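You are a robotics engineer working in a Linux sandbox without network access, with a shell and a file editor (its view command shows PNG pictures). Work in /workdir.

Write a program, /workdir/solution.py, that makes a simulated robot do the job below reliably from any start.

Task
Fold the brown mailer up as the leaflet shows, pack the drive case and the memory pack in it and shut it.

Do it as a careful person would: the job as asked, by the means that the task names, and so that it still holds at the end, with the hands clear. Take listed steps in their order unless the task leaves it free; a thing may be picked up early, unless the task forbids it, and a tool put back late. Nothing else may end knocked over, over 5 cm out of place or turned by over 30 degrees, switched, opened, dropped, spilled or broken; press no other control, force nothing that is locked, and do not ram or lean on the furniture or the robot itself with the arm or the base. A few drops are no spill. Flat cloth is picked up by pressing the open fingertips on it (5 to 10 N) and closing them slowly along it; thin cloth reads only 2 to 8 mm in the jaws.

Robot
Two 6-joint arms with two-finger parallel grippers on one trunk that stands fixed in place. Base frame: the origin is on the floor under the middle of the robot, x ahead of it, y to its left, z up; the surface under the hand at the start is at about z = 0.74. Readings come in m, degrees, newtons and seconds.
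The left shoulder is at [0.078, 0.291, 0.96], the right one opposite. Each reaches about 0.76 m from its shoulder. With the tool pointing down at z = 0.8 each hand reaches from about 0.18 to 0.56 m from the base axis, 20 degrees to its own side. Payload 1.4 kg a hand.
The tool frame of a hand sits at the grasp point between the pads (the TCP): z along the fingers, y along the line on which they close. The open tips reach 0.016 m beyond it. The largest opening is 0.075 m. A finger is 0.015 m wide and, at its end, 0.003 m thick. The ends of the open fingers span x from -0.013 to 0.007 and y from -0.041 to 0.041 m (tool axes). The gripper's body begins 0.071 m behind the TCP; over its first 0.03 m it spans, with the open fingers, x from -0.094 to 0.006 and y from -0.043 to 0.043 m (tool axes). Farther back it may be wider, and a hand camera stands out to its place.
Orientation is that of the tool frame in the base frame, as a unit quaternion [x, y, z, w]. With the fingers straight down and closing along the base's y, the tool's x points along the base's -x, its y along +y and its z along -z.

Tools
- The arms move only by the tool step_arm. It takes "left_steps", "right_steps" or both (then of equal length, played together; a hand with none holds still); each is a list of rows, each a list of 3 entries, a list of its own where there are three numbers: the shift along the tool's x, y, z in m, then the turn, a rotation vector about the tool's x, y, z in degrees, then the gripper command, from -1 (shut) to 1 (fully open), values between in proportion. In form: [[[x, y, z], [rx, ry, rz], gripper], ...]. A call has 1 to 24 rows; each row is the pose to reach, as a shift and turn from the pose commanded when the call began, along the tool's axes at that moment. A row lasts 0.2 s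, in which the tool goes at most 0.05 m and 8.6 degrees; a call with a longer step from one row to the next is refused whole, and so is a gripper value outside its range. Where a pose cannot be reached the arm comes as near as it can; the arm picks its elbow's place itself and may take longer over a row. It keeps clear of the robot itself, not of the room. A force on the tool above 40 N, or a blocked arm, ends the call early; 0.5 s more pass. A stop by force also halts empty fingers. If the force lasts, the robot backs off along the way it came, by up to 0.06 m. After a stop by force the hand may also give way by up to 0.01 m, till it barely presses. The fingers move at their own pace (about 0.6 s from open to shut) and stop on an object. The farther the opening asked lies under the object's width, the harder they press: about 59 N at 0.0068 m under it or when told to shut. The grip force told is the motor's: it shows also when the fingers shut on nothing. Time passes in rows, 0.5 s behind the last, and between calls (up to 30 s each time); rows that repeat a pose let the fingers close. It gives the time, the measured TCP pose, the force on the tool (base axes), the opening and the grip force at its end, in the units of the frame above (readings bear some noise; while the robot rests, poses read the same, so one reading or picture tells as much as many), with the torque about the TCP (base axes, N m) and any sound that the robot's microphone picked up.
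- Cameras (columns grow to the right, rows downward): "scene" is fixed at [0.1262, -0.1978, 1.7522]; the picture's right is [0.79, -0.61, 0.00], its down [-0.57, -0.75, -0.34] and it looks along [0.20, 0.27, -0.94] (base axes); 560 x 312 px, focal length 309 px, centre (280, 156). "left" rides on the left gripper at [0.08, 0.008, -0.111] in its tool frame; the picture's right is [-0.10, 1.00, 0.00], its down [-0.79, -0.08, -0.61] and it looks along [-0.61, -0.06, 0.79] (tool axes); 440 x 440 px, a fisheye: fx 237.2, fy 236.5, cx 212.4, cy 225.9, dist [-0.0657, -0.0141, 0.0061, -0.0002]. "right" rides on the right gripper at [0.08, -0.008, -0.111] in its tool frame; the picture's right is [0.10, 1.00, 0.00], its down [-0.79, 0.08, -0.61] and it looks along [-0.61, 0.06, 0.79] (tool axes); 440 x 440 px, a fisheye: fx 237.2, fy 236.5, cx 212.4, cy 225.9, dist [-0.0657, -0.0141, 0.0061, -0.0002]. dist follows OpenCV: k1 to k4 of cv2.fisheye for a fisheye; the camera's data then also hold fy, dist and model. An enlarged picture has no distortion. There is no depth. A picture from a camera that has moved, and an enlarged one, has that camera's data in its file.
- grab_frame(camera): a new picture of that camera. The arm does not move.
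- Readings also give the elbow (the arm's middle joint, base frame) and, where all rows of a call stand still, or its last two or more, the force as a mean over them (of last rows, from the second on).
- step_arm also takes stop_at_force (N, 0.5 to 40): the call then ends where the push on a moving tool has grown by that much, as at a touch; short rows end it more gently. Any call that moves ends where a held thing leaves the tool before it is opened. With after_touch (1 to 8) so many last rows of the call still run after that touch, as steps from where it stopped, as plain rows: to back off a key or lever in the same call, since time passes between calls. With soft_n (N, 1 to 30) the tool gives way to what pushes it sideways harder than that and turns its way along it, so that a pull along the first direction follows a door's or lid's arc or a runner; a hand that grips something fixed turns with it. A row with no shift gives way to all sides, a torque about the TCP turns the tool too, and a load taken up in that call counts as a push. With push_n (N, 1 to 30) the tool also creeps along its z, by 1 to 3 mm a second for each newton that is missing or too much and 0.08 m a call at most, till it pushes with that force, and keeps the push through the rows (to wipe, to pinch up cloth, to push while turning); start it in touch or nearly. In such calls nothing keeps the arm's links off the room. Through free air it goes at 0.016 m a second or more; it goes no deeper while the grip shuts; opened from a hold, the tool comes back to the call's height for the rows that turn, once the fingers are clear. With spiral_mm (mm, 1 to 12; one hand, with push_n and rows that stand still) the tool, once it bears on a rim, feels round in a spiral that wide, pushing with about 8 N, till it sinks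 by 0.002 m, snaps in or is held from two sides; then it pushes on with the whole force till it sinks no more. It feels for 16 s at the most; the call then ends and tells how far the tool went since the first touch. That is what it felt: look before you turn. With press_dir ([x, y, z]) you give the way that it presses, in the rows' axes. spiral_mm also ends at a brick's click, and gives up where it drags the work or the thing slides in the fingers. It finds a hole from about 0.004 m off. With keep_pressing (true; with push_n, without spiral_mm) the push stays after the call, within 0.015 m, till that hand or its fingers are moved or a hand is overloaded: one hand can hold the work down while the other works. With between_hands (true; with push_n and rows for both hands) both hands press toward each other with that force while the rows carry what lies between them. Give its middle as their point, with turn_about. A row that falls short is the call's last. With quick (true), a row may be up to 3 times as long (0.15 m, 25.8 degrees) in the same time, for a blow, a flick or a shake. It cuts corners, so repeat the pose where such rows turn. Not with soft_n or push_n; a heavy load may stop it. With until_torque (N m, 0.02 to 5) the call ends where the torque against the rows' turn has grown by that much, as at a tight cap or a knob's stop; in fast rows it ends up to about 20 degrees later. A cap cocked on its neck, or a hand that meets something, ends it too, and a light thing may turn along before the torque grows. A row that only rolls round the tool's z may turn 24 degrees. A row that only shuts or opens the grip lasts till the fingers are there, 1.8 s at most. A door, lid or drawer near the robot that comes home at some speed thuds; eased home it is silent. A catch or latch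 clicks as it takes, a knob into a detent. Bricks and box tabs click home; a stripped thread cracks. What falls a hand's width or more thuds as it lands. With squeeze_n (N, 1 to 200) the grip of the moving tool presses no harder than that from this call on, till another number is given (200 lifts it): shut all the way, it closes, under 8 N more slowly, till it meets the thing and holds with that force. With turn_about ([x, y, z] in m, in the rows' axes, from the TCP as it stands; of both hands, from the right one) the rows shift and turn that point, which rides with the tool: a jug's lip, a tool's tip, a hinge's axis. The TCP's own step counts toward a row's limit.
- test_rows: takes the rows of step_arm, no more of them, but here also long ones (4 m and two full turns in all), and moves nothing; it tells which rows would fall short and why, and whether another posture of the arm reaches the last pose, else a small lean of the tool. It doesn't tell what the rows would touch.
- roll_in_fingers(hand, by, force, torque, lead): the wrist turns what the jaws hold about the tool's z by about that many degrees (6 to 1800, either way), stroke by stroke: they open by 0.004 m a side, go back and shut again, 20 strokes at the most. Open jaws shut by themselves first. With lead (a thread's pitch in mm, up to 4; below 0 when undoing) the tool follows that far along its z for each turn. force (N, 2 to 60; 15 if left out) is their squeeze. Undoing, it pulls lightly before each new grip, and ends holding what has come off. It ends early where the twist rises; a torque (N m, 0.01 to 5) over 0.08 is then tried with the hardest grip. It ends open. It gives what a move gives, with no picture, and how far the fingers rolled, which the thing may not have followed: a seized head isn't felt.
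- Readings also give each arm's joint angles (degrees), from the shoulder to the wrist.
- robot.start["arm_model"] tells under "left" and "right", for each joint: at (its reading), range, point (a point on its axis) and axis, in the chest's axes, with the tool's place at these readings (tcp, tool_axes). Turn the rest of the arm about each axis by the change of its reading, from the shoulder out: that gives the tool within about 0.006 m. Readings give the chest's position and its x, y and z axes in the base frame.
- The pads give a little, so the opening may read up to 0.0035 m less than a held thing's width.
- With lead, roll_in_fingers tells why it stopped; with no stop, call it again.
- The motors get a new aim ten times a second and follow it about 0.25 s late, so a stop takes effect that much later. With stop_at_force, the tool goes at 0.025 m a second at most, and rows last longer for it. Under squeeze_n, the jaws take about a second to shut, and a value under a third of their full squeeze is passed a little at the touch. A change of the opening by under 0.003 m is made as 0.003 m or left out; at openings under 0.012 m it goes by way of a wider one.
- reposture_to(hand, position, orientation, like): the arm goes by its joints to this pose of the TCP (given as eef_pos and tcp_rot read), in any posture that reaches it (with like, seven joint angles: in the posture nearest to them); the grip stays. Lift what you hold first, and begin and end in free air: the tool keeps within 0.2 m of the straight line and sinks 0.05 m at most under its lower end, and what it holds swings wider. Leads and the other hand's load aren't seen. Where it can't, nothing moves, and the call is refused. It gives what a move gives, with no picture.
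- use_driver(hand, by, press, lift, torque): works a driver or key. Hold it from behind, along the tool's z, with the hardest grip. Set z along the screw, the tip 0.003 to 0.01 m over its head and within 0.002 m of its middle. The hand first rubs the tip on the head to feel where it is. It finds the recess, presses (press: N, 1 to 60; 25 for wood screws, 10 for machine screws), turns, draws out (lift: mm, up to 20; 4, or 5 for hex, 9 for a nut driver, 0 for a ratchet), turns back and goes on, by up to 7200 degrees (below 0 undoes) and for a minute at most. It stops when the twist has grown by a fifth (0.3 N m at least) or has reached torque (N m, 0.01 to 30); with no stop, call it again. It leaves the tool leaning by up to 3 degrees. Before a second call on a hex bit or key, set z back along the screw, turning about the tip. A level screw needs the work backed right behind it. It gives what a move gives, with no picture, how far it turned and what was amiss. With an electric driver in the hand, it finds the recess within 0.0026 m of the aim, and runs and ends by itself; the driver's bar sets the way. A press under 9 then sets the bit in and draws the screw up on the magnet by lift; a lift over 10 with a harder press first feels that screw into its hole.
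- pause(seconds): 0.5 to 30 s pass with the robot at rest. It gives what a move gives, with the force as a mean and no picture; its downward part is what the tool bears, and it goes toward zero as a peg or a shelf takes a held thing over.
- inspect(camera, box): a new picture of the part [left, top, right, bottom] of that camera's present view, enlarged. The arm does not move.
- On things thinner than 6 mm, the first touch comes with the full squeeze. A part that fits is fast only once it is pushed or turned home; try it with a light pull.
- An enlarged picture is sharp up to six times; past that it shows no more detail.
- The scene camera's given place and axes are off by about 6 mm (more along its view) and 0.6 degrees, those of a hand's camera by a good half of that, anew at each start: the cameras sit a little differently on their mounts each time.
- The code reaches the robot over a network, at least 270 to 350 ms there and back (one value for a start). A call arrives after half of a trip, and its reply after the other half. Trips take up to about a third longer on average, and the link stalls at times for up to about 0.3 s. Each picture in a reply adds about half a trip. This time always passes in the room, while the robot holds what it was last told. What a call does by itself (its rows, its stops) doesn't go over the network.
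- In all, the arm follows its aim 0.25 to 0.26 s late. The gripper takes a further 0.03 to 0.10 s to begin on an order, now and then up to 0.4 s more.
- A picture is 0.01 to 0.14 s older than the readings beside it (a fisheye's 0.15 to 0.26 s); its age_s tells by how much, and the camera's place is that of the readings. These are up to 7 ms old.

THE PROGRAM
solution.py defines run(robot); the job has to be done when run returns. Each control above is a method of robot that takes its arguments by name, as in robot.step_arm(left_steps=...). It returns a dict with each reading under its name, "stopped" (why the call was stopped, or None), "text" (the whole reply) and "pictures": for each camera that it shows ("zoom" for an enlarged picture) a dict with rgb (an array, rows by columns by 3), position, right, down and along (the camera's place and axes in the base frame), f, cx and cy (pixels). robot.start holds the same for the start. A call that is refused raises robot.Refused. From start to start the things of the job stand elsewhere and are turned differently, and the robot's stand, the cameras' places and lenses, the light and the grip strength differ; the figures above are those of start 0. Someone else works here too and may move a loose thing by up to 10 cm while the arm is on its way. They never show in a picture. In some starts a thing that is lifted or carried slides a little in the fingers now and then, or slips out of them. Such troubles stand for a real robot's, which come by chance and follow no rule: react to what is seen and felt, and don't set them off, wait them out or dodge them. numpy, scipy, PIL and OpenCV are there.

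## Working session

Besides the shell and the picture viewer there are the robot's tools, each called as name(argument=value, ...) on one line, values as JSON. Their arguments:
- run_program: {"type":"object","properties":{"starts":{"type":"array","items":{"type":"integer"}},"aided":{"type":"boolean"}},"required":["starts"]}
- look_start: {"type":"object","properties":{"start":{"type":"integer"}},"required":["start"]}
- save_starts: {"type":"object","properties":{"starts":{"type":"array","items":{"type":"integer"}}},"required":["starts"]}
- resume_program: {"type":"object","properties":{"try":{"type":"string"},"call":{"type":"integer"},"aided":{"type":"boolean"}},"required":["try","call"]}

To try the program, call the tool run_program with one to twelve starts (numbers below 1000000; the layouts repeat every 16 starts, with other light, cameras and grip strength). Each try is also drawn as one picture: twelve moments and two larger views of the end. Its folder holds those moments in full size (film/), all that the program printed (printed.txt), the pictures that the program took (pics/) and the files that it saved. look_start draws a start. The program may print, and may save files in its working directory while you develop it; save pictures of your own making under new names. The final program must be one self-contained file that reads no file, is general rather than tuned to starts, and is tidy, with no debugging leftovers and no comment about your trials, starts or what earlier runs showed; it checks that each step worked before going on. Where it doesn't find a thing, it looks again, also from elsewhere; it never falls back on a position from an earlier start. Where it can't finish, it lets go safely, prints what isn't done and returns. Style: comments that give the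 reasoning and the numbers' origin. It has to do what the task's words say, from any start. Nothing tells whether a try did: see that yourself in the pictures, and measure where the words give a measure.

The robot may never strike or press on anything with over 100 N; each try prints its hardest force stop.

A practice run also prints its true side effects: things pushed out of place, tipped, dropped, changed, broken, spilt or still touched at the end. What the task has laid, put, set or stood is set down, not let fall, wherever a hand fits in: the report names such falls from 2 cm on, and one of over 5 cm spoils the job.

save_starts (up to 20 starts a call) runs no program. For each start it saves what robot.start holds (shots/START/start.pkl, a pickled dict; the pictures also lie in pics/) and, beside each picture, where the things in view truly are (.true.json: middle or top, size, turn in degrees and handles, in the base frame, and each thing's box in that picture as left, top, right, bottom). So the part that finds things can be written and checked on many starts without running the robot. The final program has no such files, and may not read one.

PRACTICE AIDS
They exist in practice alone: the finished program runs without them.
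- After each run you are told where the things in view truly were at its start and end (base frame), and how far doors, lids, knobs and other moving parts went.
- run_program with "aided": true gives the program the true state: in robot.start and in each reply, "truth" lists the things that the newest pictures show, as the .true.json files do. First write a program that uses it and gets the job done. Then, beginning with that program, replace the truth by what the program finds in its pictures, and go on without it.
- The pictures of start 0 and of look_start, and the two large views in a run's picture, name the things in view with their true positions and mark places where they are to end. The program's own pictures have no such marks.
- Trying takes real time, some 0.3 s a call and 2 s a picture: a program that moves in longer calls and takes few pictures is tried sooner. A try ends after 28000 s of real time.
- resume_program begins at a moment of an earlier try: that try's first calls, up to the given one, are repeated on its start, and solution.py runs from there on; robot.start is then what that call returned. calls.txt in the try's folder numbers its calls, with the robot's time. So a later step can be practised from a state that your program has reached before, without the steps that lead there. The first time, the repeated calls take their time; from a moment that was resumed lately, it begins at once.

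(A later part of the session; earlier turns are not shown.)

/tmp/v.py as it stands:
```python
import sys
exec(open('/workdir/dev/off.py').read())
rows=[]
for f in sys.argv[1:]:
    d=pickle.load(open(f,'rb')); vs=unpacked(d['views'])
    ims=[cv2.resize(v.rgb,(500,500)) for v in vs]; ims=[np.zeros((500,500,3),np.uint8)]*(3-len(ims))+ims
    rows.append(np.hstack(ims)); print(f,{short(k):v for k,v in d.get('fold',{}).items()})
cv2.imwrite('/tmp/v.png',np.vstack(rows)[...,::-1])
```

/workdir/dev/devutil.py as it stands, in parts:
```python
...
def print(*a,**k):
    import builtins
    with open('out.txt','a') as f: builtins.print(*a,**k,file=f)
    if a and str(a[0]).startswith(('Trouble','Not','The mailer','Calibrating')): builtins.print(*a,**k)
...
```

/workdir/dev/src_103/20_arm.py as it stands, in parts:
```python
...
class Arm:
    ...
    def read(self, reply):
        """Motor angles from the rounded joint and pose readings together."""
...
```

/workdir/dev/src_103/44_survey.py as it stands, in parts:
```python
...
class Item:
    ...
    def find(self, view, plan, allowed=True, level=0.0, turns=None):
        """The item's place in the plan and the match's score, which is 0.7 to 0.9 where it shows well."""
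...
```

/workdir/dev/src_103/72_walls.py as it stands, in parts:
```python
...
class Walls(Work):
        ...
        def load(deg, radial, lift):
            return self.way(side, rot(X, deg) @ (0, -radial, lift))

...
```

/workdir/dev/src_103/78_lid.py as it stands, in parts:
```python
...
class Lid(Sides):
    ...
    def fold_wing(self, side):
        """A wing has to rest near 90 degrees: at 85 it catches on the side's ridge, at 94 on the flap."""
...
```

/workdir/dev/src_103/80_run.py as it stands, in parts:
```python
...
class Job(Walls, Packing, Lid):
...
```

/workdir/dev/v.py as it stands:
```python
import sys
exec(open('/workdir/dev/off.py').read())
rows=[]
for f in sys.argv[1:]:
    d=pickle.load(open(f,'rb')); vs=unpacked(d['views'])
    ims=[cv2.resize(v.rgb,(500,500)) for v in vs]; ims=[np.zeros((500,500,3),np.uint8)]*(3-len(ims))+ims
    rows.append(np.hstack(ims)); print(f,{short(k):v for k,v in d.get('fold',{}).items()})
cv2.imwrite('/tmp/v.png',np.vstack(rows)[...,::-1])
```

```bash
cd /workdir; python3 - <<'EOF'
import pickle
for n in (35,36,39,42,45):
    d=pickle.load(open(f'runs/105_start304/look{n}.pkl','rb'))
    print(n,{(k if isinstance(k,str) else k[0]+'LR'[k[1]<0]):v for k,v in d['fold'].items()})
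d=pickle.load(open(f'runs/105_start304/look39.pkl','rb'))
for k,v in d['truth'].items():
    if 'wing' in k or 'top' in k: print(v)
EOF
python3 dev/v.py runs/105_start304/look39.pkl; sed -n 1,60p dev/src/40_mailer.py
```

```text
35 {'floor': 0, 'front': 89.5, 'back': 90.9, 'lid': 18.8, 'flap': 49.2, 'topL': 93.7, 'wingL': 91.4, 'front earR': 89.8, 'back earR': 89.8, 'outerR': 90.3, 'topR': 94.2, 'innerR': 86.2, 'wingR': 85.7}
36 {'floor': 0, 'front': 89.5, 'back': 91.3, 'lid': 31.6, 'flap': 118.0, 'topL': 93.6, 'wingL': 91.4, 'front earR': 89.5, 'back earR': 89.5, 'outerR': 89.6, 'topR': 93.2, 'innerR': 86.1, 'wingR': 85.9}
39 {'floor': 0, 'front': 89.6, 'lid': 35.5, 'flap': 123.5, 'topL': 93.6, 'innerL': 85.7, 'wingL': 91.3, 'front earR': 90.0, 'back earR': 90.0, 'outerR': 90.4, 'topR': 93.9, 'innerR': 86.2, 'wingR': 88.1}
42 {'floor': 0, 'front': 89.6, 'lid': 37.7, 'flap': 126.6, 'topL': 93.6, 'innerL': 85.7, 'wingL': 91.2, 'front earR': 89.5, 'back earR': 89.5, 'outerR': 89.6, 'topR': 93.0, 'innerR': 86.4, 'wingR': 87.3}
45 {'floor': 0, 'front': 88.4, 'lid': 74.9, 'flap': 106.0, 'front earL': 89.5, 'topL': 93.6, 'wingL': 91.2, 'front earR': 90.0, 'back earR': 90.0, 'outerR': 90.4, 'topR': 93.8, 'innerR': 86.4, 'wingR': 88.4}
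{'name': 'brown mailer right wall top', 'centre': [0.418, -0.076, 0.802], 'moves': 'turns', 'axis': [-0.98, -0.2, 0.0], 'pivot': [0.418, -0.079, 0.802], 'now': 93.9, 'shut_open': [90.0, 0.0]}
{'name': 'brown mailer right lid wing', 'centre': [0.419, -0.069, 0.831], 'handles': [[0.396, -0.074, 0.827]], 'moves': 'turns', 'axis': [0.59, 0.12, -0.8], 'pivot': [0.438, -0.064, 0.843], 'now': 88.1, 'shut_open': [90.0, 0.0]}
{'name': 'brown mailer left lid wing', 'centre': [0.386, 0.092, 0.831], 'handles': [[0.363, 0.087, 0.827]], 'moves': 'turns', 'axis': [-0.59, -0.12, 0.8], 'pivot': [0.405, 0.097, 0.843], 'now': 91.3, 'shut_open': [90.0, 0.0]}
{'name': 'brown mailer left wall top', 'centre': [0.382, 0.1, 0.802], 'moves': 'turns', 'axis': [0.98, 0.2, 0.0], 'pivot': [0.381, 0.104, 0.803], 'now': 93.6, 'shut_open': [90.0, 0.0]}
runs/105_start304/look39.pkl {'floor': 0, 'front': 89.6, 'lid': 35.5, 'flap': 123.5, 'topL': 93.6, 'innerL': 85.7, 'wingL': 91.3, 'feR': 90.0, 'beR': 90.0, 'outerR': 90.4, 'topR': 93.9, 'innerR': 86.2, 'wingR': 88.1}
# ------------------------------------------------------------------ the mailer

# The mailer's frame lies under the middle of its floor: x toward the lid, y to the left, z up.
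# Sizes were measured on rectified pictures of the flat blank.
THICK = 2.8


def mirrored(half):
    return half + [(x, -y) for x, y in reversed(half)]


def make_panels():
    """name: (parent, a point of the crease, the crease's axis, outline in the flat blank)."""
    ear = [(57.3, 90), (57.3, 135.8), (61.2, 139.8), (97, 139.8), (111.2, 114.8), (112.7, 90)]
    panels = {
        "floor": (None, None, -Y, mirrored([(-54, 93), (54, 93)])),
        "front": ("floor", (-54, 0), Y, mirrored(
            [(-104, 1), (-105.5, 5.5), (-109.5, 9.5), (-115, 11), (-115, 90.2), (-54, 90.2)])),
        "back": ("floor", (54, 0), -Y, mirrored([(54, 90.2), (115.2, 90.2)])),
        "lid": ("back", (115.2, 0), -Y, mirrored([(115.2, 82.3), (219.5, 82.3)])),
        "flap": ("lid", (219.5, 0), -Y, mirrored(
            [(219.5, 77.3), (252, 77.3), (260, 75.7), (267.6, 70.5), (272, 63.3), (273.7, 55.5)])),
    }
    for s in (1, -1):
        for name, parent, y, outline in (
                ("front ear", "front", 90, [(-x, y) for x, y in reversed(ear)]),
                ("back ear", "back", 90, ear),
                ("outer", "floor", 93, [(-55.4, 93), (-55.4, 154.4), (55.4, 154.4), (55.4, 93)]),
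                ("top", ("outer", s), 154.2, [(-51.3, 154.2), (-51, 161), (51, 161), (51.3, 154.2)]),
                ("inner", ("top", s), 161, [(-51, 161), (-48.2, 219.8), (48.2, 219.8), (51, 161)]),
                ("wing", "lid", 82, [(118, 82), (119, 90.5), (123, 99.6), (128.4, 107.4),
                                     (136.9, 116.1), (148.6, 125.4), (162, 133.7), (194.3, 133.7),
                                     (212.7, 82)])):
            panels[name, s] = (parent, (0, s * y), s * X, [(x, s * y) for x, y in outline[::s]])
    return panels


PANELS = make_panels()


class Mailer:
    """Where the mailer lies and how far each crease is folded (degrees; 90 in the shut box)."""

    def __init__(self, place):
        self.place = np.array(place, float)         # x, y, and the turn about z in degrees
        self.fold = dict.fromkeys(PANELS, 0.0)
        self.pivot = -54.0      # the floor's own "fold" is its tilt about the line x = pivot

    @property
    def frame(self):
        return on_table(*self.place)

    def hand(self, side, at, heading, lean=0.0, toward=0.0, point=(0, 0, TIP), roll=0.0):
        """As hand(), in the mailer's frame and with the tool's `point` at `at`.

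        The figures are those for the left side; on the right (side -1) all is mirrored.
        """
        T = pose(np.multiply(at, (1, side, 1)), rot(-Y, roll)) @ hand(0 * Z, side * heading, lean, side * toward)
        return self.frame @ T @ pose(TIP * Z - np.multiply(point, (1, side, 1)))
```

View /tmp/v.png

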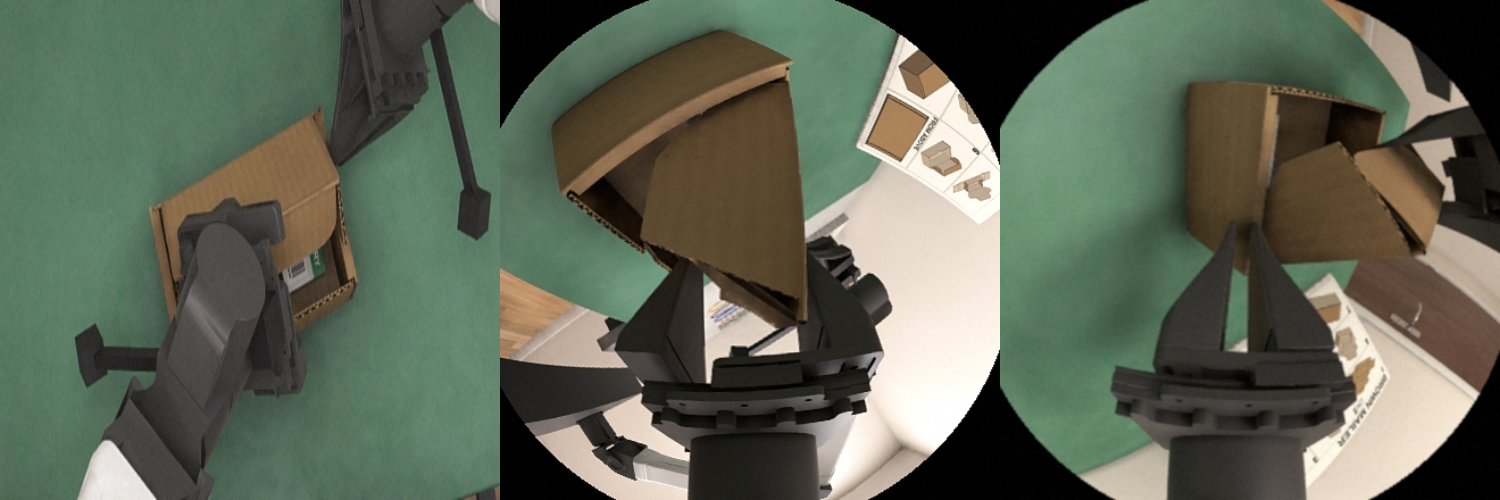

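```bash
cd /workdir; cat > /tmp/w.py <<'EOF'
import pickle,glob,re,sys
for d in sorted(sum((glob.glob(f'runs/{r}_start*') for r in sys.argv[1:]),[])):
    t=open(d+'/out.txt').read(); out=[]
    for m in re.finditer(r'dwelt ([\d.]+) .*\nL(\d+) Job.fold_wing.* wing([LR]):(\d+)',t):
        f=pickle.load(open(f'{d}/look{int(m[2]):02d}.pkl','rb'))['fold']
        out.append(f"{m[3]} {float(m[1]):.1f}->{f.get(('wing',1 if m[3]=='L' else -1))}({m[4]})")
    s=t[t.find('--- shut'):]; lags=[float(x[2]) for x in re.findall(r'\n   \[ *(-?[\d.]+) +(-?[\d.]+) +(-?[\d.]+) *\] \[',s)]
    print(d[5:],' '.join(out),'| lag',min(lags[:5] or [0]),min(lags[5:] or [0]),'on',s.count('   on '))
EOF
python3 /tmp/w.py 097 102 103 105
```

```text
097_start128 L 27.6->90.5(91) R 30.0->88.5(92) | lag -1.9 -7.1 on 1
097_start129  | lag 0 0 on 0
097_start131 L 28.4->89.3(90) R 29.0->89.4(92) | lag -0.2 -7.8 on 1
097_start133 L 28.2->89.6(91) R 29.1->87.9(89) | lag -1.8 -5.3 on 2
097_start134 L 28.7->89.7(91) R 27.6->89.4(84) | lag -3.0 -8.2 on 0
097_start136 L 29.2->90.3(90) R 28.8->85.1(83) | lag -0.8 -19.6 on 10
097_start137 L 27.8->89.8(93) R 29.1->88.9(90) | lag -2.3 -7.4 on 0
097_start138 L 28.1->89.0(95) R 28.1->89.3(93) | lag -4.3 -4.3 on 2
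097_start139 L 29.5->87.7(88) R 28.1->89.8(92) | lag -2.4 -8.0 on 1
097_start141 L 29.1->89.2(90) R 28.4->89.2(89) | lag -2.6 -7.2 on 1
097_start142 L 28.9->89.3(92) R 28.9->86.6(88) | lag 2.3 -8.1 on 1
097_start143 L 27.7->90.5(93) R 29.9->87.3(89) | lag -3.1 -8.7 on 1
102_start129 L 27.8->89.8(90) R 28.8->89.3(89) | lag -0.4 -8.1 on 0
102_start200  | lag 0 0 on 0
102_start202 L 27.4->90.2(93) R 28.3->88.6(90) | lag -0.8 -7.5 on 1
102_start203 L 28.0->89.7(90) R 27.6->90.1(91) | lag -1.2 -7.2 on 1
102_start204 L 29.3->87.3(88) R 28.2->89.8(90) | lag -3.4 -8.0 on 0
102_start205 L 28.1->89.8(92) R 28.1->90.2(92) | lag -0.7 -8.2 on 0
102_start212 L 27.4->90.4(94) R 30.2->86.8(89) | lag 0.6 -7.2 on 0
102_start227 L 28.4->89.4(94) R 28.4->89.1(93) | lag 0.5 -7.4 on 1
102_start230 L 28.2->89.6(90) R 28.6->88.4(90) | lag -5.0 -10.9 on 0
102_start247 L 28.0->90.2(90) R 28.0->90.0(93) | lag 1.9 -7.3 on 0
102_start254 L 28.6->89.4(90) R 28.6->88.5(89) | lag 0.2 -9.6 on 3
102_start274 L 28.0->90.0(91) R 27.9->88.9(93) | lag -1.2 -6.8 on 1
103_start201 L 27.8->90.1(97) R 29.3->88.8(94) | lag 1.8 -5.7 on 1
103_start207 L 28.4->89.2(90) R 28.4->88.9(90) | lag 0.8 -6.9 on 1
103_start208 L 29.5->88.0(89) R 29.3->87.7(92) | lag -1.1 -6.7 on 0
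103_start210 L 28.5->89.5(91) R 27.2->88.8(95) | lag -3.7 -5.8 on 3
103_start211 L 29.2->88.9(90) R 28.8->89.4(90) | lag -2.6 -6.1 on 0
103_start213 L 27.5->89.4(91) R 29.2->88.8(92) | lag -2.7 -8.3 on 1
103_start216 L 27.5->90.9(91) R 27.2->90.5(89) | lag -0.8 -8.8 on 0
103_start219 L 28.5->89.5(91) R 29.2->88.8(90) | lag 0.5 -7.0 on 1
103_start220 L 27.3->90.7(91) R 29.0->87.5(93) | lag -3.2 -6.2 on 1
103_start228 L 27.8->89.9(92) R 28.6->89.1(92) | lag -2.8 -7.5 on 0
103_start229 L 28.3->89.7(91) R 46.9->67.7(68) R 27.5->89.1(91) | lag -2.4 -8.5 on 1
103_start232 L 29.2->89.2(88) R 28.9->89.2(78) R 25.9->91.6(79) | lag -0.6 -6.4 on 1
105_start300 L 27.7->90.4(92) R 27.7->90.1(94) | lag -0.8 -9.2 on 0
105_start301 L 27.5->90.4(92) R 27.8->90.3(93) | lag -3.3 -8.9 on 0
105_start302 L 27.7->90.1(91) R 29.0->89.2(91) | lag -2.8 -14.4 on 4
105_start303 L 27.5->90.2(91) R 27.5->90.6(89) | lag -2.7 -8.3 on 0
105_start304 L 29.3->87.6(83) L 27.4->91.5(96) R 28.9->85.6(87) | lag -6.1 -25.5 on 25
105_start305 L 29.2->87.8(89) R 28.8->88.9(87) | lag -0.7 -6.1 on 2
105_start306 L 28.5->89.7(68) L 27.3->91.2(95) R 27.3->89.5(91) | lag -5.1 -4.8 on 1
105_start307 L 28.2->89.9(91) R 27.8->88.9(91) | lag -0.0 -5.2 on 2
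105_start308 L 28.9->88.9(90) R 28.4->89.6(92) | lag -0.5 -8.2 on 0
105_start309 L 28.6->89.3(91) R 29.2->87.2(92) | lag -1.0 -9.7 on 1
105_start310 L 28.6->89.1(90) R 27.7->89.5(92) | lag -4.0 -13.1 on 0
105_start311 L 29.0->89.2(90) R 28.7->89.3(88) | lag 0.1 -6.2 on 0
```

```bash
cd /workdir; sed -n '/--- stand_front/,/--- stand_back/p' runs/105_start305/out.txt | cut -c1-170;  sed -n '/--- press_home/,/--- pack_m/p' runs/105_start305/out.txt | cut -c1-170; grep -n "topR" runs/105_start305/out.txt | tail -4 | cut -c1-170; sed -n '/def force_on/,$p' dev/src/72_walls.py
```

```text
--- stand_front t=235 call 119
L8 Job.slide+6 [384.4   3.9  -9.3] err [ 0.1 -0.2 -0.2]  q 0.82 | outerL=0
L9 Job.review+2 [385.    3.7  -9.3] err [ 0.8 -0.4 -0.2] front:30(-1) q 0.83 | 
   138 [-23.6  54.8  34.4] [-4.  1.  4.] front=138 feL=-6 feR=-6
stopped: stopped in row 2 (right hand): the force on the tool passed its limit at 40 N (the readings are from after the stop); the commanded pose is now the measured one
Trouble in standing the front wall up: stopped in row 2 (right hand): the force on the tool passed its limit at 40 N (the readings are from after the stop); the commanded
  TROUBLE at ['stand_front', 'overfold_front', 'force_on', 'move'] call 142
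adrift left [ 0.4 -1.9  1.9 -3.8  1.4  0.8] [ 0.4  0.8 -0.6  0.5  0.6  0.5]
adrift right [ 0.8 -0.8  0.4  0.2  2.2  0.7] [ 0.3  1.1 -0.7  0.5  0.6  0.3]
L10 Job.review+2 [428.   -8.1 -19.9] err [16.4 -8.3 -1. ] front:78(-6) q 0.37 | front=84
L11 Job.slide+6 [387.4  -2.8 -12.8] err [ 18.  -10.5  -0.3]  q 0.5 | back=24
L12 Job.review+2 [363.9  10.3 -12.3] err [ 1.4  0.5 -0.1] front:80(-3) q 0.7 | 
   138 [-14.   54.9  38. ] [-4. -0.  5.] front=142 feL=-18 feR=-18
   force 17.5 17.1 [ 5.  59.4 33.1] [-8. -1.  6.] front=148 feL=-32 feR=-31
   dwelt [ 4.9 59.8 32.9] [-7.  0.  6.] 
L13 Job.stand_front+9 [375.4  12.6 -18.3] err [2.  1.6 0.1] front:81(-7) feL:-15(+0) feR:-13(+2) q 0.74 | front=88 feL=-15 feR=-15
--- stand_back t=365 call 187
--- press_home t=624 call 314
   over 85.7 [-23.4 -82.6  75. ] [0. 1. 0.] 
   ridge [-36.  -75.5  35.4] [2. 4. 7.] 
   deep [-27.2 -98.9  12.5] [-2. -2.  0.] 
   shut 8.4 [-24.8 -86.3  13.1] [1. 2. 1.] 
   over 92.2 [-20.3  88.9  76.5] [ 2. -1.  0.] innerL=98
   ridge [-23.   91.4  64.1] [-1. -0. 22.] topL=94 innerL=87
L28 Job.press_home+10 [421.2   6.1   0.8] err [ 0.9 -0.1 -0. ] lid:2(+1) outerL:88(-1) outerR:88(-2) q 0.93 | 
--- pack_memory t=676 call 340
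88:   9 [-34.  -70.3  59.9] [-1. -0.  2.] topR=99
93:   shut 8.6 [-19.  -86.6  21.5] [2. 3. 1.] topR=70 innerR=110
94:   1 [-17.6 -89.1  23.5] [-2. -0. 22.] topR=76 innerR=104
96:   2 [-18.3 -90.2  22.8] [-2.  0. 20.] topR=80 innerR=101
    def force_on(self, arm, T, way, first, most, travel):
        """Press harder along `way` till the fingertips have got `travel` mm on; then ease off."""
        start, force = arm.tip(), first
        while force < most and (arm.tip() - start) @ way < travel:
            force += 1
            self.rig.move({arm: [(T, force * way)] * 2})
        note(self, arm, f'force {force} {(arm.tip() - start) @ way:.1f}')  # dbg
        self.rig.move({arm: [(T, (force - 1) * way)]})
        return force - 1

    def front_finger(self, deg, r=47):
        """The left hand's shut fingers against the outside of the front wall."""
        u, z = polar(r, deg)
        du, dz = polar(3, deg - 90)
        return self.box.hand(1, (-54 - u - du, 55, z + dz), -90, 35, np.interp(deg, (50, 110), (-50, -85)))

    def overfold_front(self, extra):
        """Fold the front wall till its ears meet the sides, at 138 degrees, and `extra` degrees on."""
        rig, left = self.rig, self.rig.left
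        now, top = self.box.fold["front"], 138

        def push(a, f):
            return self.front_finger(a), self.way(1, rot(Y, a) @ (0, 0, f))

        start = max(now - 24, 14)
        before = shifted(self.front_finger(start), self.way(1, (-22, 5, 0)))
        rig.move({left: self.reach(1, before, SHUT) + stroke(before, self.front_finger(start), 8)})
        rig.move({left: [push(a, min(4.5, (a - now + 12) / 10)) for a in steps(start, top, 7)]
                  + [push(top, f) for f in (5.5, 6.5, 6.5)]})
        note(self, left, top)  # dbg
        force = self.force_on(left, *push(top, 1), 6.5, 18, extra * 47 * DEG)
        self.dwell(8)
        note(self, left, 'dwelt')  # dbg
        rig.move({left: [push(top, f) for f in steps(force, 3, 3)] + [push(a, 0) for a in steps(top, 62, 10)]})
        self.rise(1, 30)

    def back_finger(self, deg):
        return self.lid_finger(deg, np.interp(deg, (90, 135), (181, 70)))

    def overfold_back(self, extra):
        """The same for the back wall; the finger slides down the lid, whose own crease must not give."""
        rig, right = self.rig, self.rig.right
        now, top = min(self.box.fold["back"], 85), 138

        def push(a, f):
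            return self.back_finger(a), self.way(1, rot(-Y, a * 1.1) @ (0, 0, f))

        first = self.back_finger(now - 9)
        beside = shifted(first, self.way(-1, (0, 70, 0)))
        rig.move({right: self.reach(-1, beside, SHUT) + stroke(beside, first, 15)})
        rig.move({right: [push(a, np.interp(a, (now, 90, 135), (0, 1.3, 3.3)))
                          for a in (*steps(now - 9, 90, 5), *steps(90, top, 3))] + [push(top, 4.5)] * 2})
        note(self, right, top)  # dbg
        force = self.force_on(right, *push(top, 1), 4.5, 14, extra * 70 * DEG)
        self.dwell(8)
        note(self, right, 'dwelt')  # dbg
        rig.move({right: [push(top, f) for f in steps(force, 1, 3)] + [push(a, 0) for a in steps(top, 72, 5)]})
        rig.move({right: stroke(right.goal, shifted(right.goal, self.way(-1, (10, 110, 0))), 20)})

    def crease(self):
        """Break both creases, so that the front wall and the lid stand off the table."""
        box = self.box
        if self.again:
            box.fold["floor"] = 0
            self.review("front", "back", ("inner", 1))
        self.slide(self.flat_place(), 8)
        self.stand_by(1)
        self.hold_floor(-1, (8, 15), -55, 20, -110, 20)
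        self.look()
        if box.fold["inner", 1] < 7:
            # Bent farther than this, its crease would be too soft to take the ridge along later.
            self.open_side(1, 56 + 4 * self.again, 7 + self.again)
            box.fold["top", 1] = 4
            self.look({("inner", 1): 14})
            require(box.fold["inner", 1] > 6, "the side did not come up")
        self.pinch_side(1)
        self.rise(-1, 60)
        self.get_under_lid()
        box.pivot = -115 if box.fold["front"] < 15 else -54
        self.look({"floor": 10, ("inner", 1): 17})
        require(box.fold["floor"] > 5 or box.fold["back"] > 15, "the finger did not get under the lid")
        require(self.footing(box.frame) > 14, "the front wall has slid over the table's edge")
        self.crease_front()
        box.pivot = -54
        self.look({"floor": 12, "front": 40})
        require(box.fold["front"] > 18, "the front crease did not give")
        self.crease_back()
        box.fold.update(floor=0, back=30)
        self.stand_by(-1)
        self.rise(1, 70)
        self.look({"front": 32, "back": 28})
        require(box.fold["back"] > 15, "the back crease did not give")

    def overbend(self, wall):
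        """9 degrees past the ears' touch leave a wall at 87; one that fell short gets more."""
        return 9 + 3 * self.again * (self.box.fold[wall] > 70)

    def stand_front(self):
        box = self.box
        if self.again:
            self.review("front")
        self.slide(self.creased_place(), 14)
        self.go(1, box.hand(1, (-90, 140, 100), -80, 30, -70))
        self.hold_floor(-1, (20, 15), -30, 30, -95, 24)
        self.review("front")
        self.overfold_front(self.overbend("front"))
        self.look({"front": 86, ("front ear", 1): -10, ("front ear", -1): -10})
        self.rise(-1, 30)
        require(box.fold["front"] > 80, "the front wall does not stand")

    def stand_back(self):
        box = self.box
        if self.again:
            self.review("back")
        self.go(-1, box.hand(-1, (60, 190, 130), 0, 50, -90))
        self.hold_floor(1, (0, 145), 0, 32, -73, 24)
        self.review("back")
        self.overfold_back(self.overbend("back"))
        self.rise(1, 70)
        self.look({"front": 86, "back": 86, ("back ear", 1): -10, ("back ear", -1): -10})
        require(box.fold["back"] > 82, "the back wall does not stand")      # else its ears jam the ridge
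```

```bash
cd /workdir; cat dev/lg.py; python3 dev/lg.py runs/105_start305 "stand_front" R 40 | head -30;  python3 dev/lg.py runs/105_start305 "overfold_front" L 40 | head -12; cat dev/src/46_fit.py
```

```text
# lg.py rundir pattern [L|R] [max]: compact view of logged calls
import sys,re
d,pat=sys.argv[1:3]; side={'L':'left','R':'right'}[(sys.argv[3:4] or 'L')[0]]; n=int((sys.argv[4:5] or [40])[0])
for blk in open(f'/workdir/runs/{d}/log.txt').read().split('\n#'):
    h=blk.split('\n')[0]
    if re.search(pat,h) and 'eef_pos' in blk and n>0:
        n-=1; g=lambda k:(re.search(side+'_'+k+r': (.*)',blk) or [0,''])[1].replace(',','')
        names=re.findall(r"'(\w+)'",h)
        extra=[l[:150] for l in blk.split('\n') if re.search('stopped|reach|heard|blocked',l) and l is not h and not l.startswith(h[:8])]
        print(h.split()[0],'>'.join(names[2:4]),re.findall(r"(l|r)\w+_steps', (\d+)",h),g('eef_pos'),g('ft_force'),g('joint angles'),g('opening'),*extra)
# ------------------------------------------------------------------ measuring the half-folded mailer

def edge_ring(outline, step=6.0):
    """A panel's corners with points between them, on both of its faces: (2, n, 3)."""
    ring = [a + (b - a) * f for a, b in zip(np.array(outline, float), np.roll(outline, -1, 0))
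            for f in steps(0, 1, step / np.linalg.norm(b - a))]
    return np.array([np.c_[ring, np.full(len(ring), z)] for z in (0, THICK)])


RINGS = {name: edge_ring(panel[3]) for name, panel in PANELS.items()}
RING_ENDS = np.cumsum([ring.shape[1] for ring in RINGS.values()])
RING_NEXT = np.concatenate([np.roll(part, -1) for part in np.split(np.arange(RING_ENDS[-1]), RING_ENDS[:-1])])


class Outline:
    """Fits the mailer's outline to the brown in some views; x is its place and the chosen folds."""

    def __init__(self, box, views, folds, table):
        self.box, self.views, self.folds = box, views, folds
        # The floor and the leaflet's drawings are brown too, so brown counts only against the mat.
        self.evidence = [np.float32(view.open * (view.light > 30) * np.where(view.card, table.behind(view), -1))
                         for view in views]
        self.prior = np.r_[box.place, [box.fold[name] for name in folds]]

    def corners(self, x):
        """Where the panels' rings appear in each view."""
        poses = self.box.panel_poses(dict(zip(self.folds, x[3:])), on_table(*x[:3]))
        P = np.concatenate([apply(poses[name], ring) for name, ring in RINGS.items()], 1)
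        return [view.project(P.reshape(-1, 3)).reshape(2, -1, 2) for view in self.views]

    @staticmethod
    def mask(view, uv):
        mask = np.zeros(view.open.shape, np.uint8)
        for face in np.int32((uv - 0.5).clip(-3000, 3000) * 8):
            for ring in np.split(face, RING_ENDS[:-1]):
                cv2.fillPoly(mask, [ring], 1, shift=3)
        return mask

    def overlap(self, x):
        """Brown pixels inside the outline less the others; unlikely folds cost a little."""
        inside = sum(cv2.sumElems(evidence * self.mask(view, uv))[0]
                     for view, evidence, uv in zip(self.views, self.evidence, self.corners(x)))
        return inside - 3 * np.abs(x - self.prior).sum()

    def search(self, x):
        """Try one number after the other: the place in shrinking steps, a fold once over its whole range."""
        for step in (8, 8, 6, 4, 3, 2):
            for i, axis in enumerate(np.eye(len(x))):
                if i < 3:
                    offsets = np.arange(-2, 3) * step / (1 + (i == 2))
                else:
                    offsets = np.r_[0, np.arange(-24, 150, 6) - x[i]] if step == 4 else np.arange(-2, 3) * step
                x = max((x + d * axis for d in offsets), key=self.overlap)
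        return x

    def search_widely(self):
        """For a mailer that has slipped or been moved: by up to 120 mm and 30 degrees."""
        shifts = grid((-120, 120), (-120, 120), (-60, 60), step=20) * (1, 1, 0.5)
        return self.search(max(self.prior + np.pad(shifts, ((0, 0), (0, len(self.folds)))), key=self.overlap))

    def targets(self, view, evidence, uv, reach):
        """Pieces of the outline for which the picture shows an edge: face, index, normal, place."""
        mask, ahead = self.mask(view, uv), uv[:, RING_NEXT]
        middle, along = (uv + ahead) / 2, (ahead - uv)[0]
        normal = unit(along[:, ::-1] * (1, -1) + 1e-9)
        index = np.tile(np.arange(len(normal)), 2)
        normal = np.r_[normal, -normal]
        face = (middle[:, index] * normal).sum(2).argmax(0)
        at = middle[face, index]
        free = np.all([view.sample(mask, at + d * normal) == 0 for d in (2.5, 5)], 0)
        free &= (view.sample(evidence, at + 4 * normal) != 0) & (np.linalg.norm(along, axis=1)[index] > 1.5)
        face, index, normal, at = face[free], index[free], normal[free], at[free]
        offsets = np.arange(-reach - 3, reach + 3.01, 0.5)
        line = at[:, None] + offsets[None, :, None] * normal[:, None]
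        card, other = (view.sample(np.float32(kind & view.open), line)
                       for kind in (view.card, ~view.card & (view.light > 90)))
        shift, found = strongest_step(view.sample(view.brown, line), (card[:, :-12] > 0.6) & (other[:, 12:] > 0.6),
                                      offsets, 0.1)
        return face[found], index[found], normal[found], ((at * normal).sum(1) + shift)[found], len(found)

    def refine(self, x):
        """Draw the outline onto the edges. Each picture may shift a little, as its camera may be off.

        Returns x, and how many pieces of the outline the edges bear out and do not bear out.
        """
        size, count = len(x), 2 * len(self.views)
        spread = np.r_[15, 15, 8, [15] * (size - 3), [0.5] * count]
        x = mean = np.r_[x, np.zeros(count)]

        def shifted_corners(x):
            return [uv + d for uv, d in zip(self.corners(x[:size]), x[size:].reshape(-1, 2))]

        def residual(x):
            return np.concatenate([((uv[face, i] + uv[face, RING_NEXT[i]]) / 2 * normal).sum(1) - target
                                   for uv, (face, i, normal, target, _) in zip(shifted_corners(x), seen)])

        for reach in (9, 5, 3):
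            seen = [self.targets(*each, reach) for each in zip(self.views, self.evidence, shifted_corners(x))]
            x, _, r = solve_robust(residual, x, np.full(len(x), 0.05), (mean, spread), max(1, reach / 4), 3)
        self.seen, self.shifts = seen, x[size:]  # dbg
        hits = (np.abs(r) < 2).sum()
        return x[:size], hits, sum(part[-1] for part in seen) - hits


def fit_mailer(box, views, folds, table):
    """Set the mailer's place and the named folds from pictures."""
    outline = Outline(box, views, folds, table)
    x, hits, misses = first = outline.refine(outline.search(outline.prior))
    fits, odd = [first], np.abs(x - outline.prior) > 12
    if odd[3:].any():       # the search tends to hide a panel that does not stand against the mat
        fits += [outline.refine(np.r_[x[:3], np.where(odd, outline.prior, x)[3:]])]
    if hits < 1.5 * (misses + 20):      # of a right outline, 70 to 95 % is borne out
        fits += [outline.refine(outline.prior), outline.refine(outline.search_widely())]
    # A surprise has to fit clearly better than what was expected.
    x, hits, misses = max(fits, key=lambda fit: fit[1] - fit[2] / 4 - 6 * (np.abs(fit[0] - outline.prior).max() > 12))
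    box.quality = (round(hits / (hits + misses + 20), 2), 0)  # dbg
    require(hits > 0.4 * (misses + 20) and table.at(table.inside, x)[0] > 0, "the mailer was not recognised")
    box.place = x[:3]
    box.fold.update(zip(folds, x[3:]))

Traceback (most recent call last):
  File "/workdir/dev/lg.py", line 4, in <module>
    for blk in open(f'/workdir/runs/{d}/log.txt').read().split('\n#'):
               ~~~~^^^^^^^^^^^^^^^^^^^^^^^^^^^^^^
FileNotFoundError: [Errno 2] No such file or directory: '/workdir/runs/runs/105_start305/log.txt'
Traceback (most recent call last):
  File "/workdir/dev/lg.py", line 4, in <module>
    for blk in open(f'/workdir/runs/{d}/log.txt').read().split('\n#'):
               ~~~~^^^^^^^^^^^^^^^^^^^^^^^^^^^^^^
FileNotFoundError: [Errno 2] No such file or directory: '/workdir/runs/runs/105_start305/log.txt'
```

```bash
cd /workdir; python3 dev/lg.py 105_start305 "hold_floor.*stand_front|overfold_front" R 40 | cut -c1-110 | head -16;  python3 dev/lg.py 105_start305 "overfold_front" L 40 | cut -c1-100| head -12; for d in runs/10[35]_*; do echo -n "$d "; grep -E "^   force" $d/out.txt | awk '{printf "%s/%s  ", $2,$3}'; python3 dev/lg.py ${d#runs/} "force_on.*overfold_front" R 40 | sed -E 's/.*\] \[([-0-9. ]+)\] \[[-0-9. ]+\] [0-9.]+.*/\1/' | awk '{f=sqrt($1*$1+$2*$2+$3*$3); if(f>m)m=f} END{printf " maxR %.0f", m}'; python3 dev/lg.py ${d#runs/} "force_on.*overfold_back" L 40 | sed -E 's/.*\] \[([-0-9. ]+)\] \[[-0-9. ]+\] [0-9.]+.*/\1/' | awk '{f=sqrt($1*$1+$2*$2+$3*$3); if(f>m)m=f} END{printf " maxL %.0f\n", m}'; done
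```

```text
127 come_down>hold_floor [('r', '14')] [0.3976 -0.0357 0.7542] [-0.2 -2.1 25.1] [27.5 47.3 0.0 95.8 22.8 65.8 
131 overfold_front>stand_front [('l', '15')] [0.397 -0.0359 0.7538] [0.1 -1.9 25.6] [27.5 47.3 0.0 95.9 22.8 6
132 overfold_front>stand_front [('l', '21')] [0.3971 -0.0359 0.7537] [0.4 -0.8 25.0] [27.5 47.3 0.0 95.9 22.8 
133 force_on>overfold_front [('l', '2')] [0.3971 -0.0359 0.7537] [0.2 -1.4 26.4] [27.5 47.3 0.0 95.9 22.8 65.7
134 force_on>overfold_front [('l', '2')] [0.3971 -0.0359 0.7537] [-1.3 -2.1 25.5] [27.5 47.3 0.0 95.9 22.8 65.
135 force_on>overfold_front [('l', '2')] [0.3971 -0.0359 0.7537] [-1.3 -2.4 25.0] [27.5 47.3 0.0 95.9 22.8 65.
136 force_on>overfold_front [('l', '2')] [0.3971 -0.0359 0.7537] [-0.4 -2.3 25.7] [27.5 47.3 0.0 95.9 22.8 65.
137 force_on>overfold_front [('l', '2')] [0.3971 -0.0359 0.7537] [0.3 -0.7 25.7] [27.5 47.3 0.0 95.9 22.8 65.7
138 force_on>overfold_front [('l', '2')] [0.3972 -0.0359 0.7537] [0.7 -1.5 25.9] [27.5 47.3 0.0 95.9 22.8 65.7
139 force_on>overfold_front [('l', '2')] [0.3972 -0.0358 0.7537] [-0.2 -1.8 26.1] [27.5 47.3 0.0 95.9 22.8 65.
140 force_on>overfold_front [('l', '2')] [0.3972 -0.0358 0.7537] [0.9 -2.4 25.3] [27.5 47.3 0.0 95.9 22.8 65.7
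141 force_on>overfold_front [('l', '2')] [0.3972 -0.0358 0.7537] [1.0 -3.2 25.8] [27.5 47.3 0.0 95.9 22.7 65.7
142 force_on>overfold_front [('l', '2')] [0.3989 -0.0305 0.7589] [0.9 0.7 -0.9] [27.3 47.2 0.0 95.7 22.2 63.7 
163 come_down>hold_floor [('r', '14')] [0.4004 -0.0423 0.7544] [-1.2 -1.4 26.3] [26.6 46.0 0.0 98.3 20.2 66.6 
167 overfold_front>stand_front [('l', '14')] [0.4001 -0.042 0.7543] [-1.5 -0.6 26.3] [26.6 46.1 0.0 98.3 20.2 
168 overfold_front>stand_front [('l', '15')] [0.4002 -0.0419 0.7543] [-1.4 -0.7 26.3] [26.6 46.1 0.0 98.3 20.2
131 overfold_front>stand_front [('l', '15')] [0.2806 0.079 0.76] [-3.1 1.0 0.4] [44.4 18.2 0.0 152.3
132 overfold_front>stand_front [('l', '21')] [0.3696 0.0671 0.7918] [-4.0 1.2 4.5] [27.4 30.0 0.0 11
133 force_on>overfold_front [('l', '2')] [0.3699 0.0672 0.7914] [-5.4 1.9 6.1] [27.4 30.0 0.0 115.4 
134 force_on>overfold_front [('l', '2')] [0.3703 0.0671 0.7911] [-5.8 1.1 6.0] [27.4 30.1 0.0 115.4 
135 force_on>overfold_front [('l', '2')] [0.3712 0.0672 0.7906] [-6.4 1.0 5.6] [27.4 30.2 0.0 115.4 
136 force_on>overfold_front [('l', '2')] [0.3714 0.067 0.7902] [-7.2 1.0 6.4] [27.3 30.3 0.0 115.4 1
137 force_on>overfold_front [('l', '2')] [0.3719 0.0669 0.7899] [-6.2 0.7 6.6] [27.3 30.3 0.0 115.5 
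138 force_on>overfold_front [('l', '2')] [0.3727 0.0666 0.7889] [-6.5 0.6 8.0] [27.4 30.4 0.0 115.6 
139 force_on>overfold_front [('l', '2')] [0.3731 0.0667 0.7887] [-8.8 1.2 7.2] [27.3 30.5 0.0 115.5 
140 force_on>overfold_front [('l', '2')] [0.3737 0.0667 0.7879] [-8.3 1.5 8.1] [27.3 30.6 0.0 115.5 
141 force_on>overfold_front [('l', '2')] [0.3748 0.0669 0.7876] [-10.0 0.7 7.8] [27.3 30.7 0.0 115.5
142 force_on>overfold_front [('l', '2')] [0.362 0.0657 0.7897] [-0.6 0.0 1.9] [27.4 30.4 0.0 115.5 2
runs/103_start201 15.5/8.0  10.5/11.1   maxR 26 maxL 25
runs/103_start207 15.5/7.5  10.5/11.1   maxR 27 maxL 27
runs/103_start208 15.5/8.0  11.5/12.6   maxR 23 maxL 24
runs/103_start210 17.5/7.8  10.5/12.7   maxR 26 maxL 25
runs/103_start211 15.5/7.8  10.5/11.3   maxR 26 maxL 24
runs/103_start213 16.5/7.7  10.5/12.7   maxR 25 maxL 24
runs/103_start216 15.5/7.9  11.5/12.8   maxR 26 maxL 26
runs/103_start219 16.5/7.5  10.5/12.9   maxR 25 maxL 23
runs/103_start220 16.5/8.4  9.5/11.2   maxR 24 maxL 24
runs/103_start228 15.5/7.5  10.5/12.2   maxR 26 maxL 25
runs/103_start229 17.5/8.3  10.5/12.3   maxR 26 maxL 25
runs/103_start232 15.5/7.6  10.5/12.8   maxR 25 maxL 24
runs/105_start300 16.5/8.1  9.5/11.8   maxR 23 maxL 25
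runs/105_start301 14.5/7.9  10.5/11.1   maxR 27 maxL 25
runs/105_start302 15.5/7.7  10.5/11.2   maxR 26 maxL 24
runs/105_start303 14.5/8.2  10.5/11.1   maxR 24 maxL 26
runs/105_start304 16.5/7.4  11.5/12.2   maxR 27 maxL 25
runs/105_start305 17.5/17.1  11.5/11.3   maxR 27 maxL 25
runs/105_start306 17.5/7.6  10.5/12.1   maxR 26 maxL 23
runs/105_start307 16.5/7.6  10.5/11.8   maxR 25 maxL 25
runs/105_start308 15.5/7.9  10.5/11.2   maxR 25 maxL 24
runs/105_start309 16.5/8.5  10.5/12.3   maxR 24 maxL 24
runs/105_start310 16.5/7.5  10.5/12.1   maxR 26 maxL 24
runs/105_start311 15.5/7.4  11.5/12.2   maxR 25 maxL 26
```

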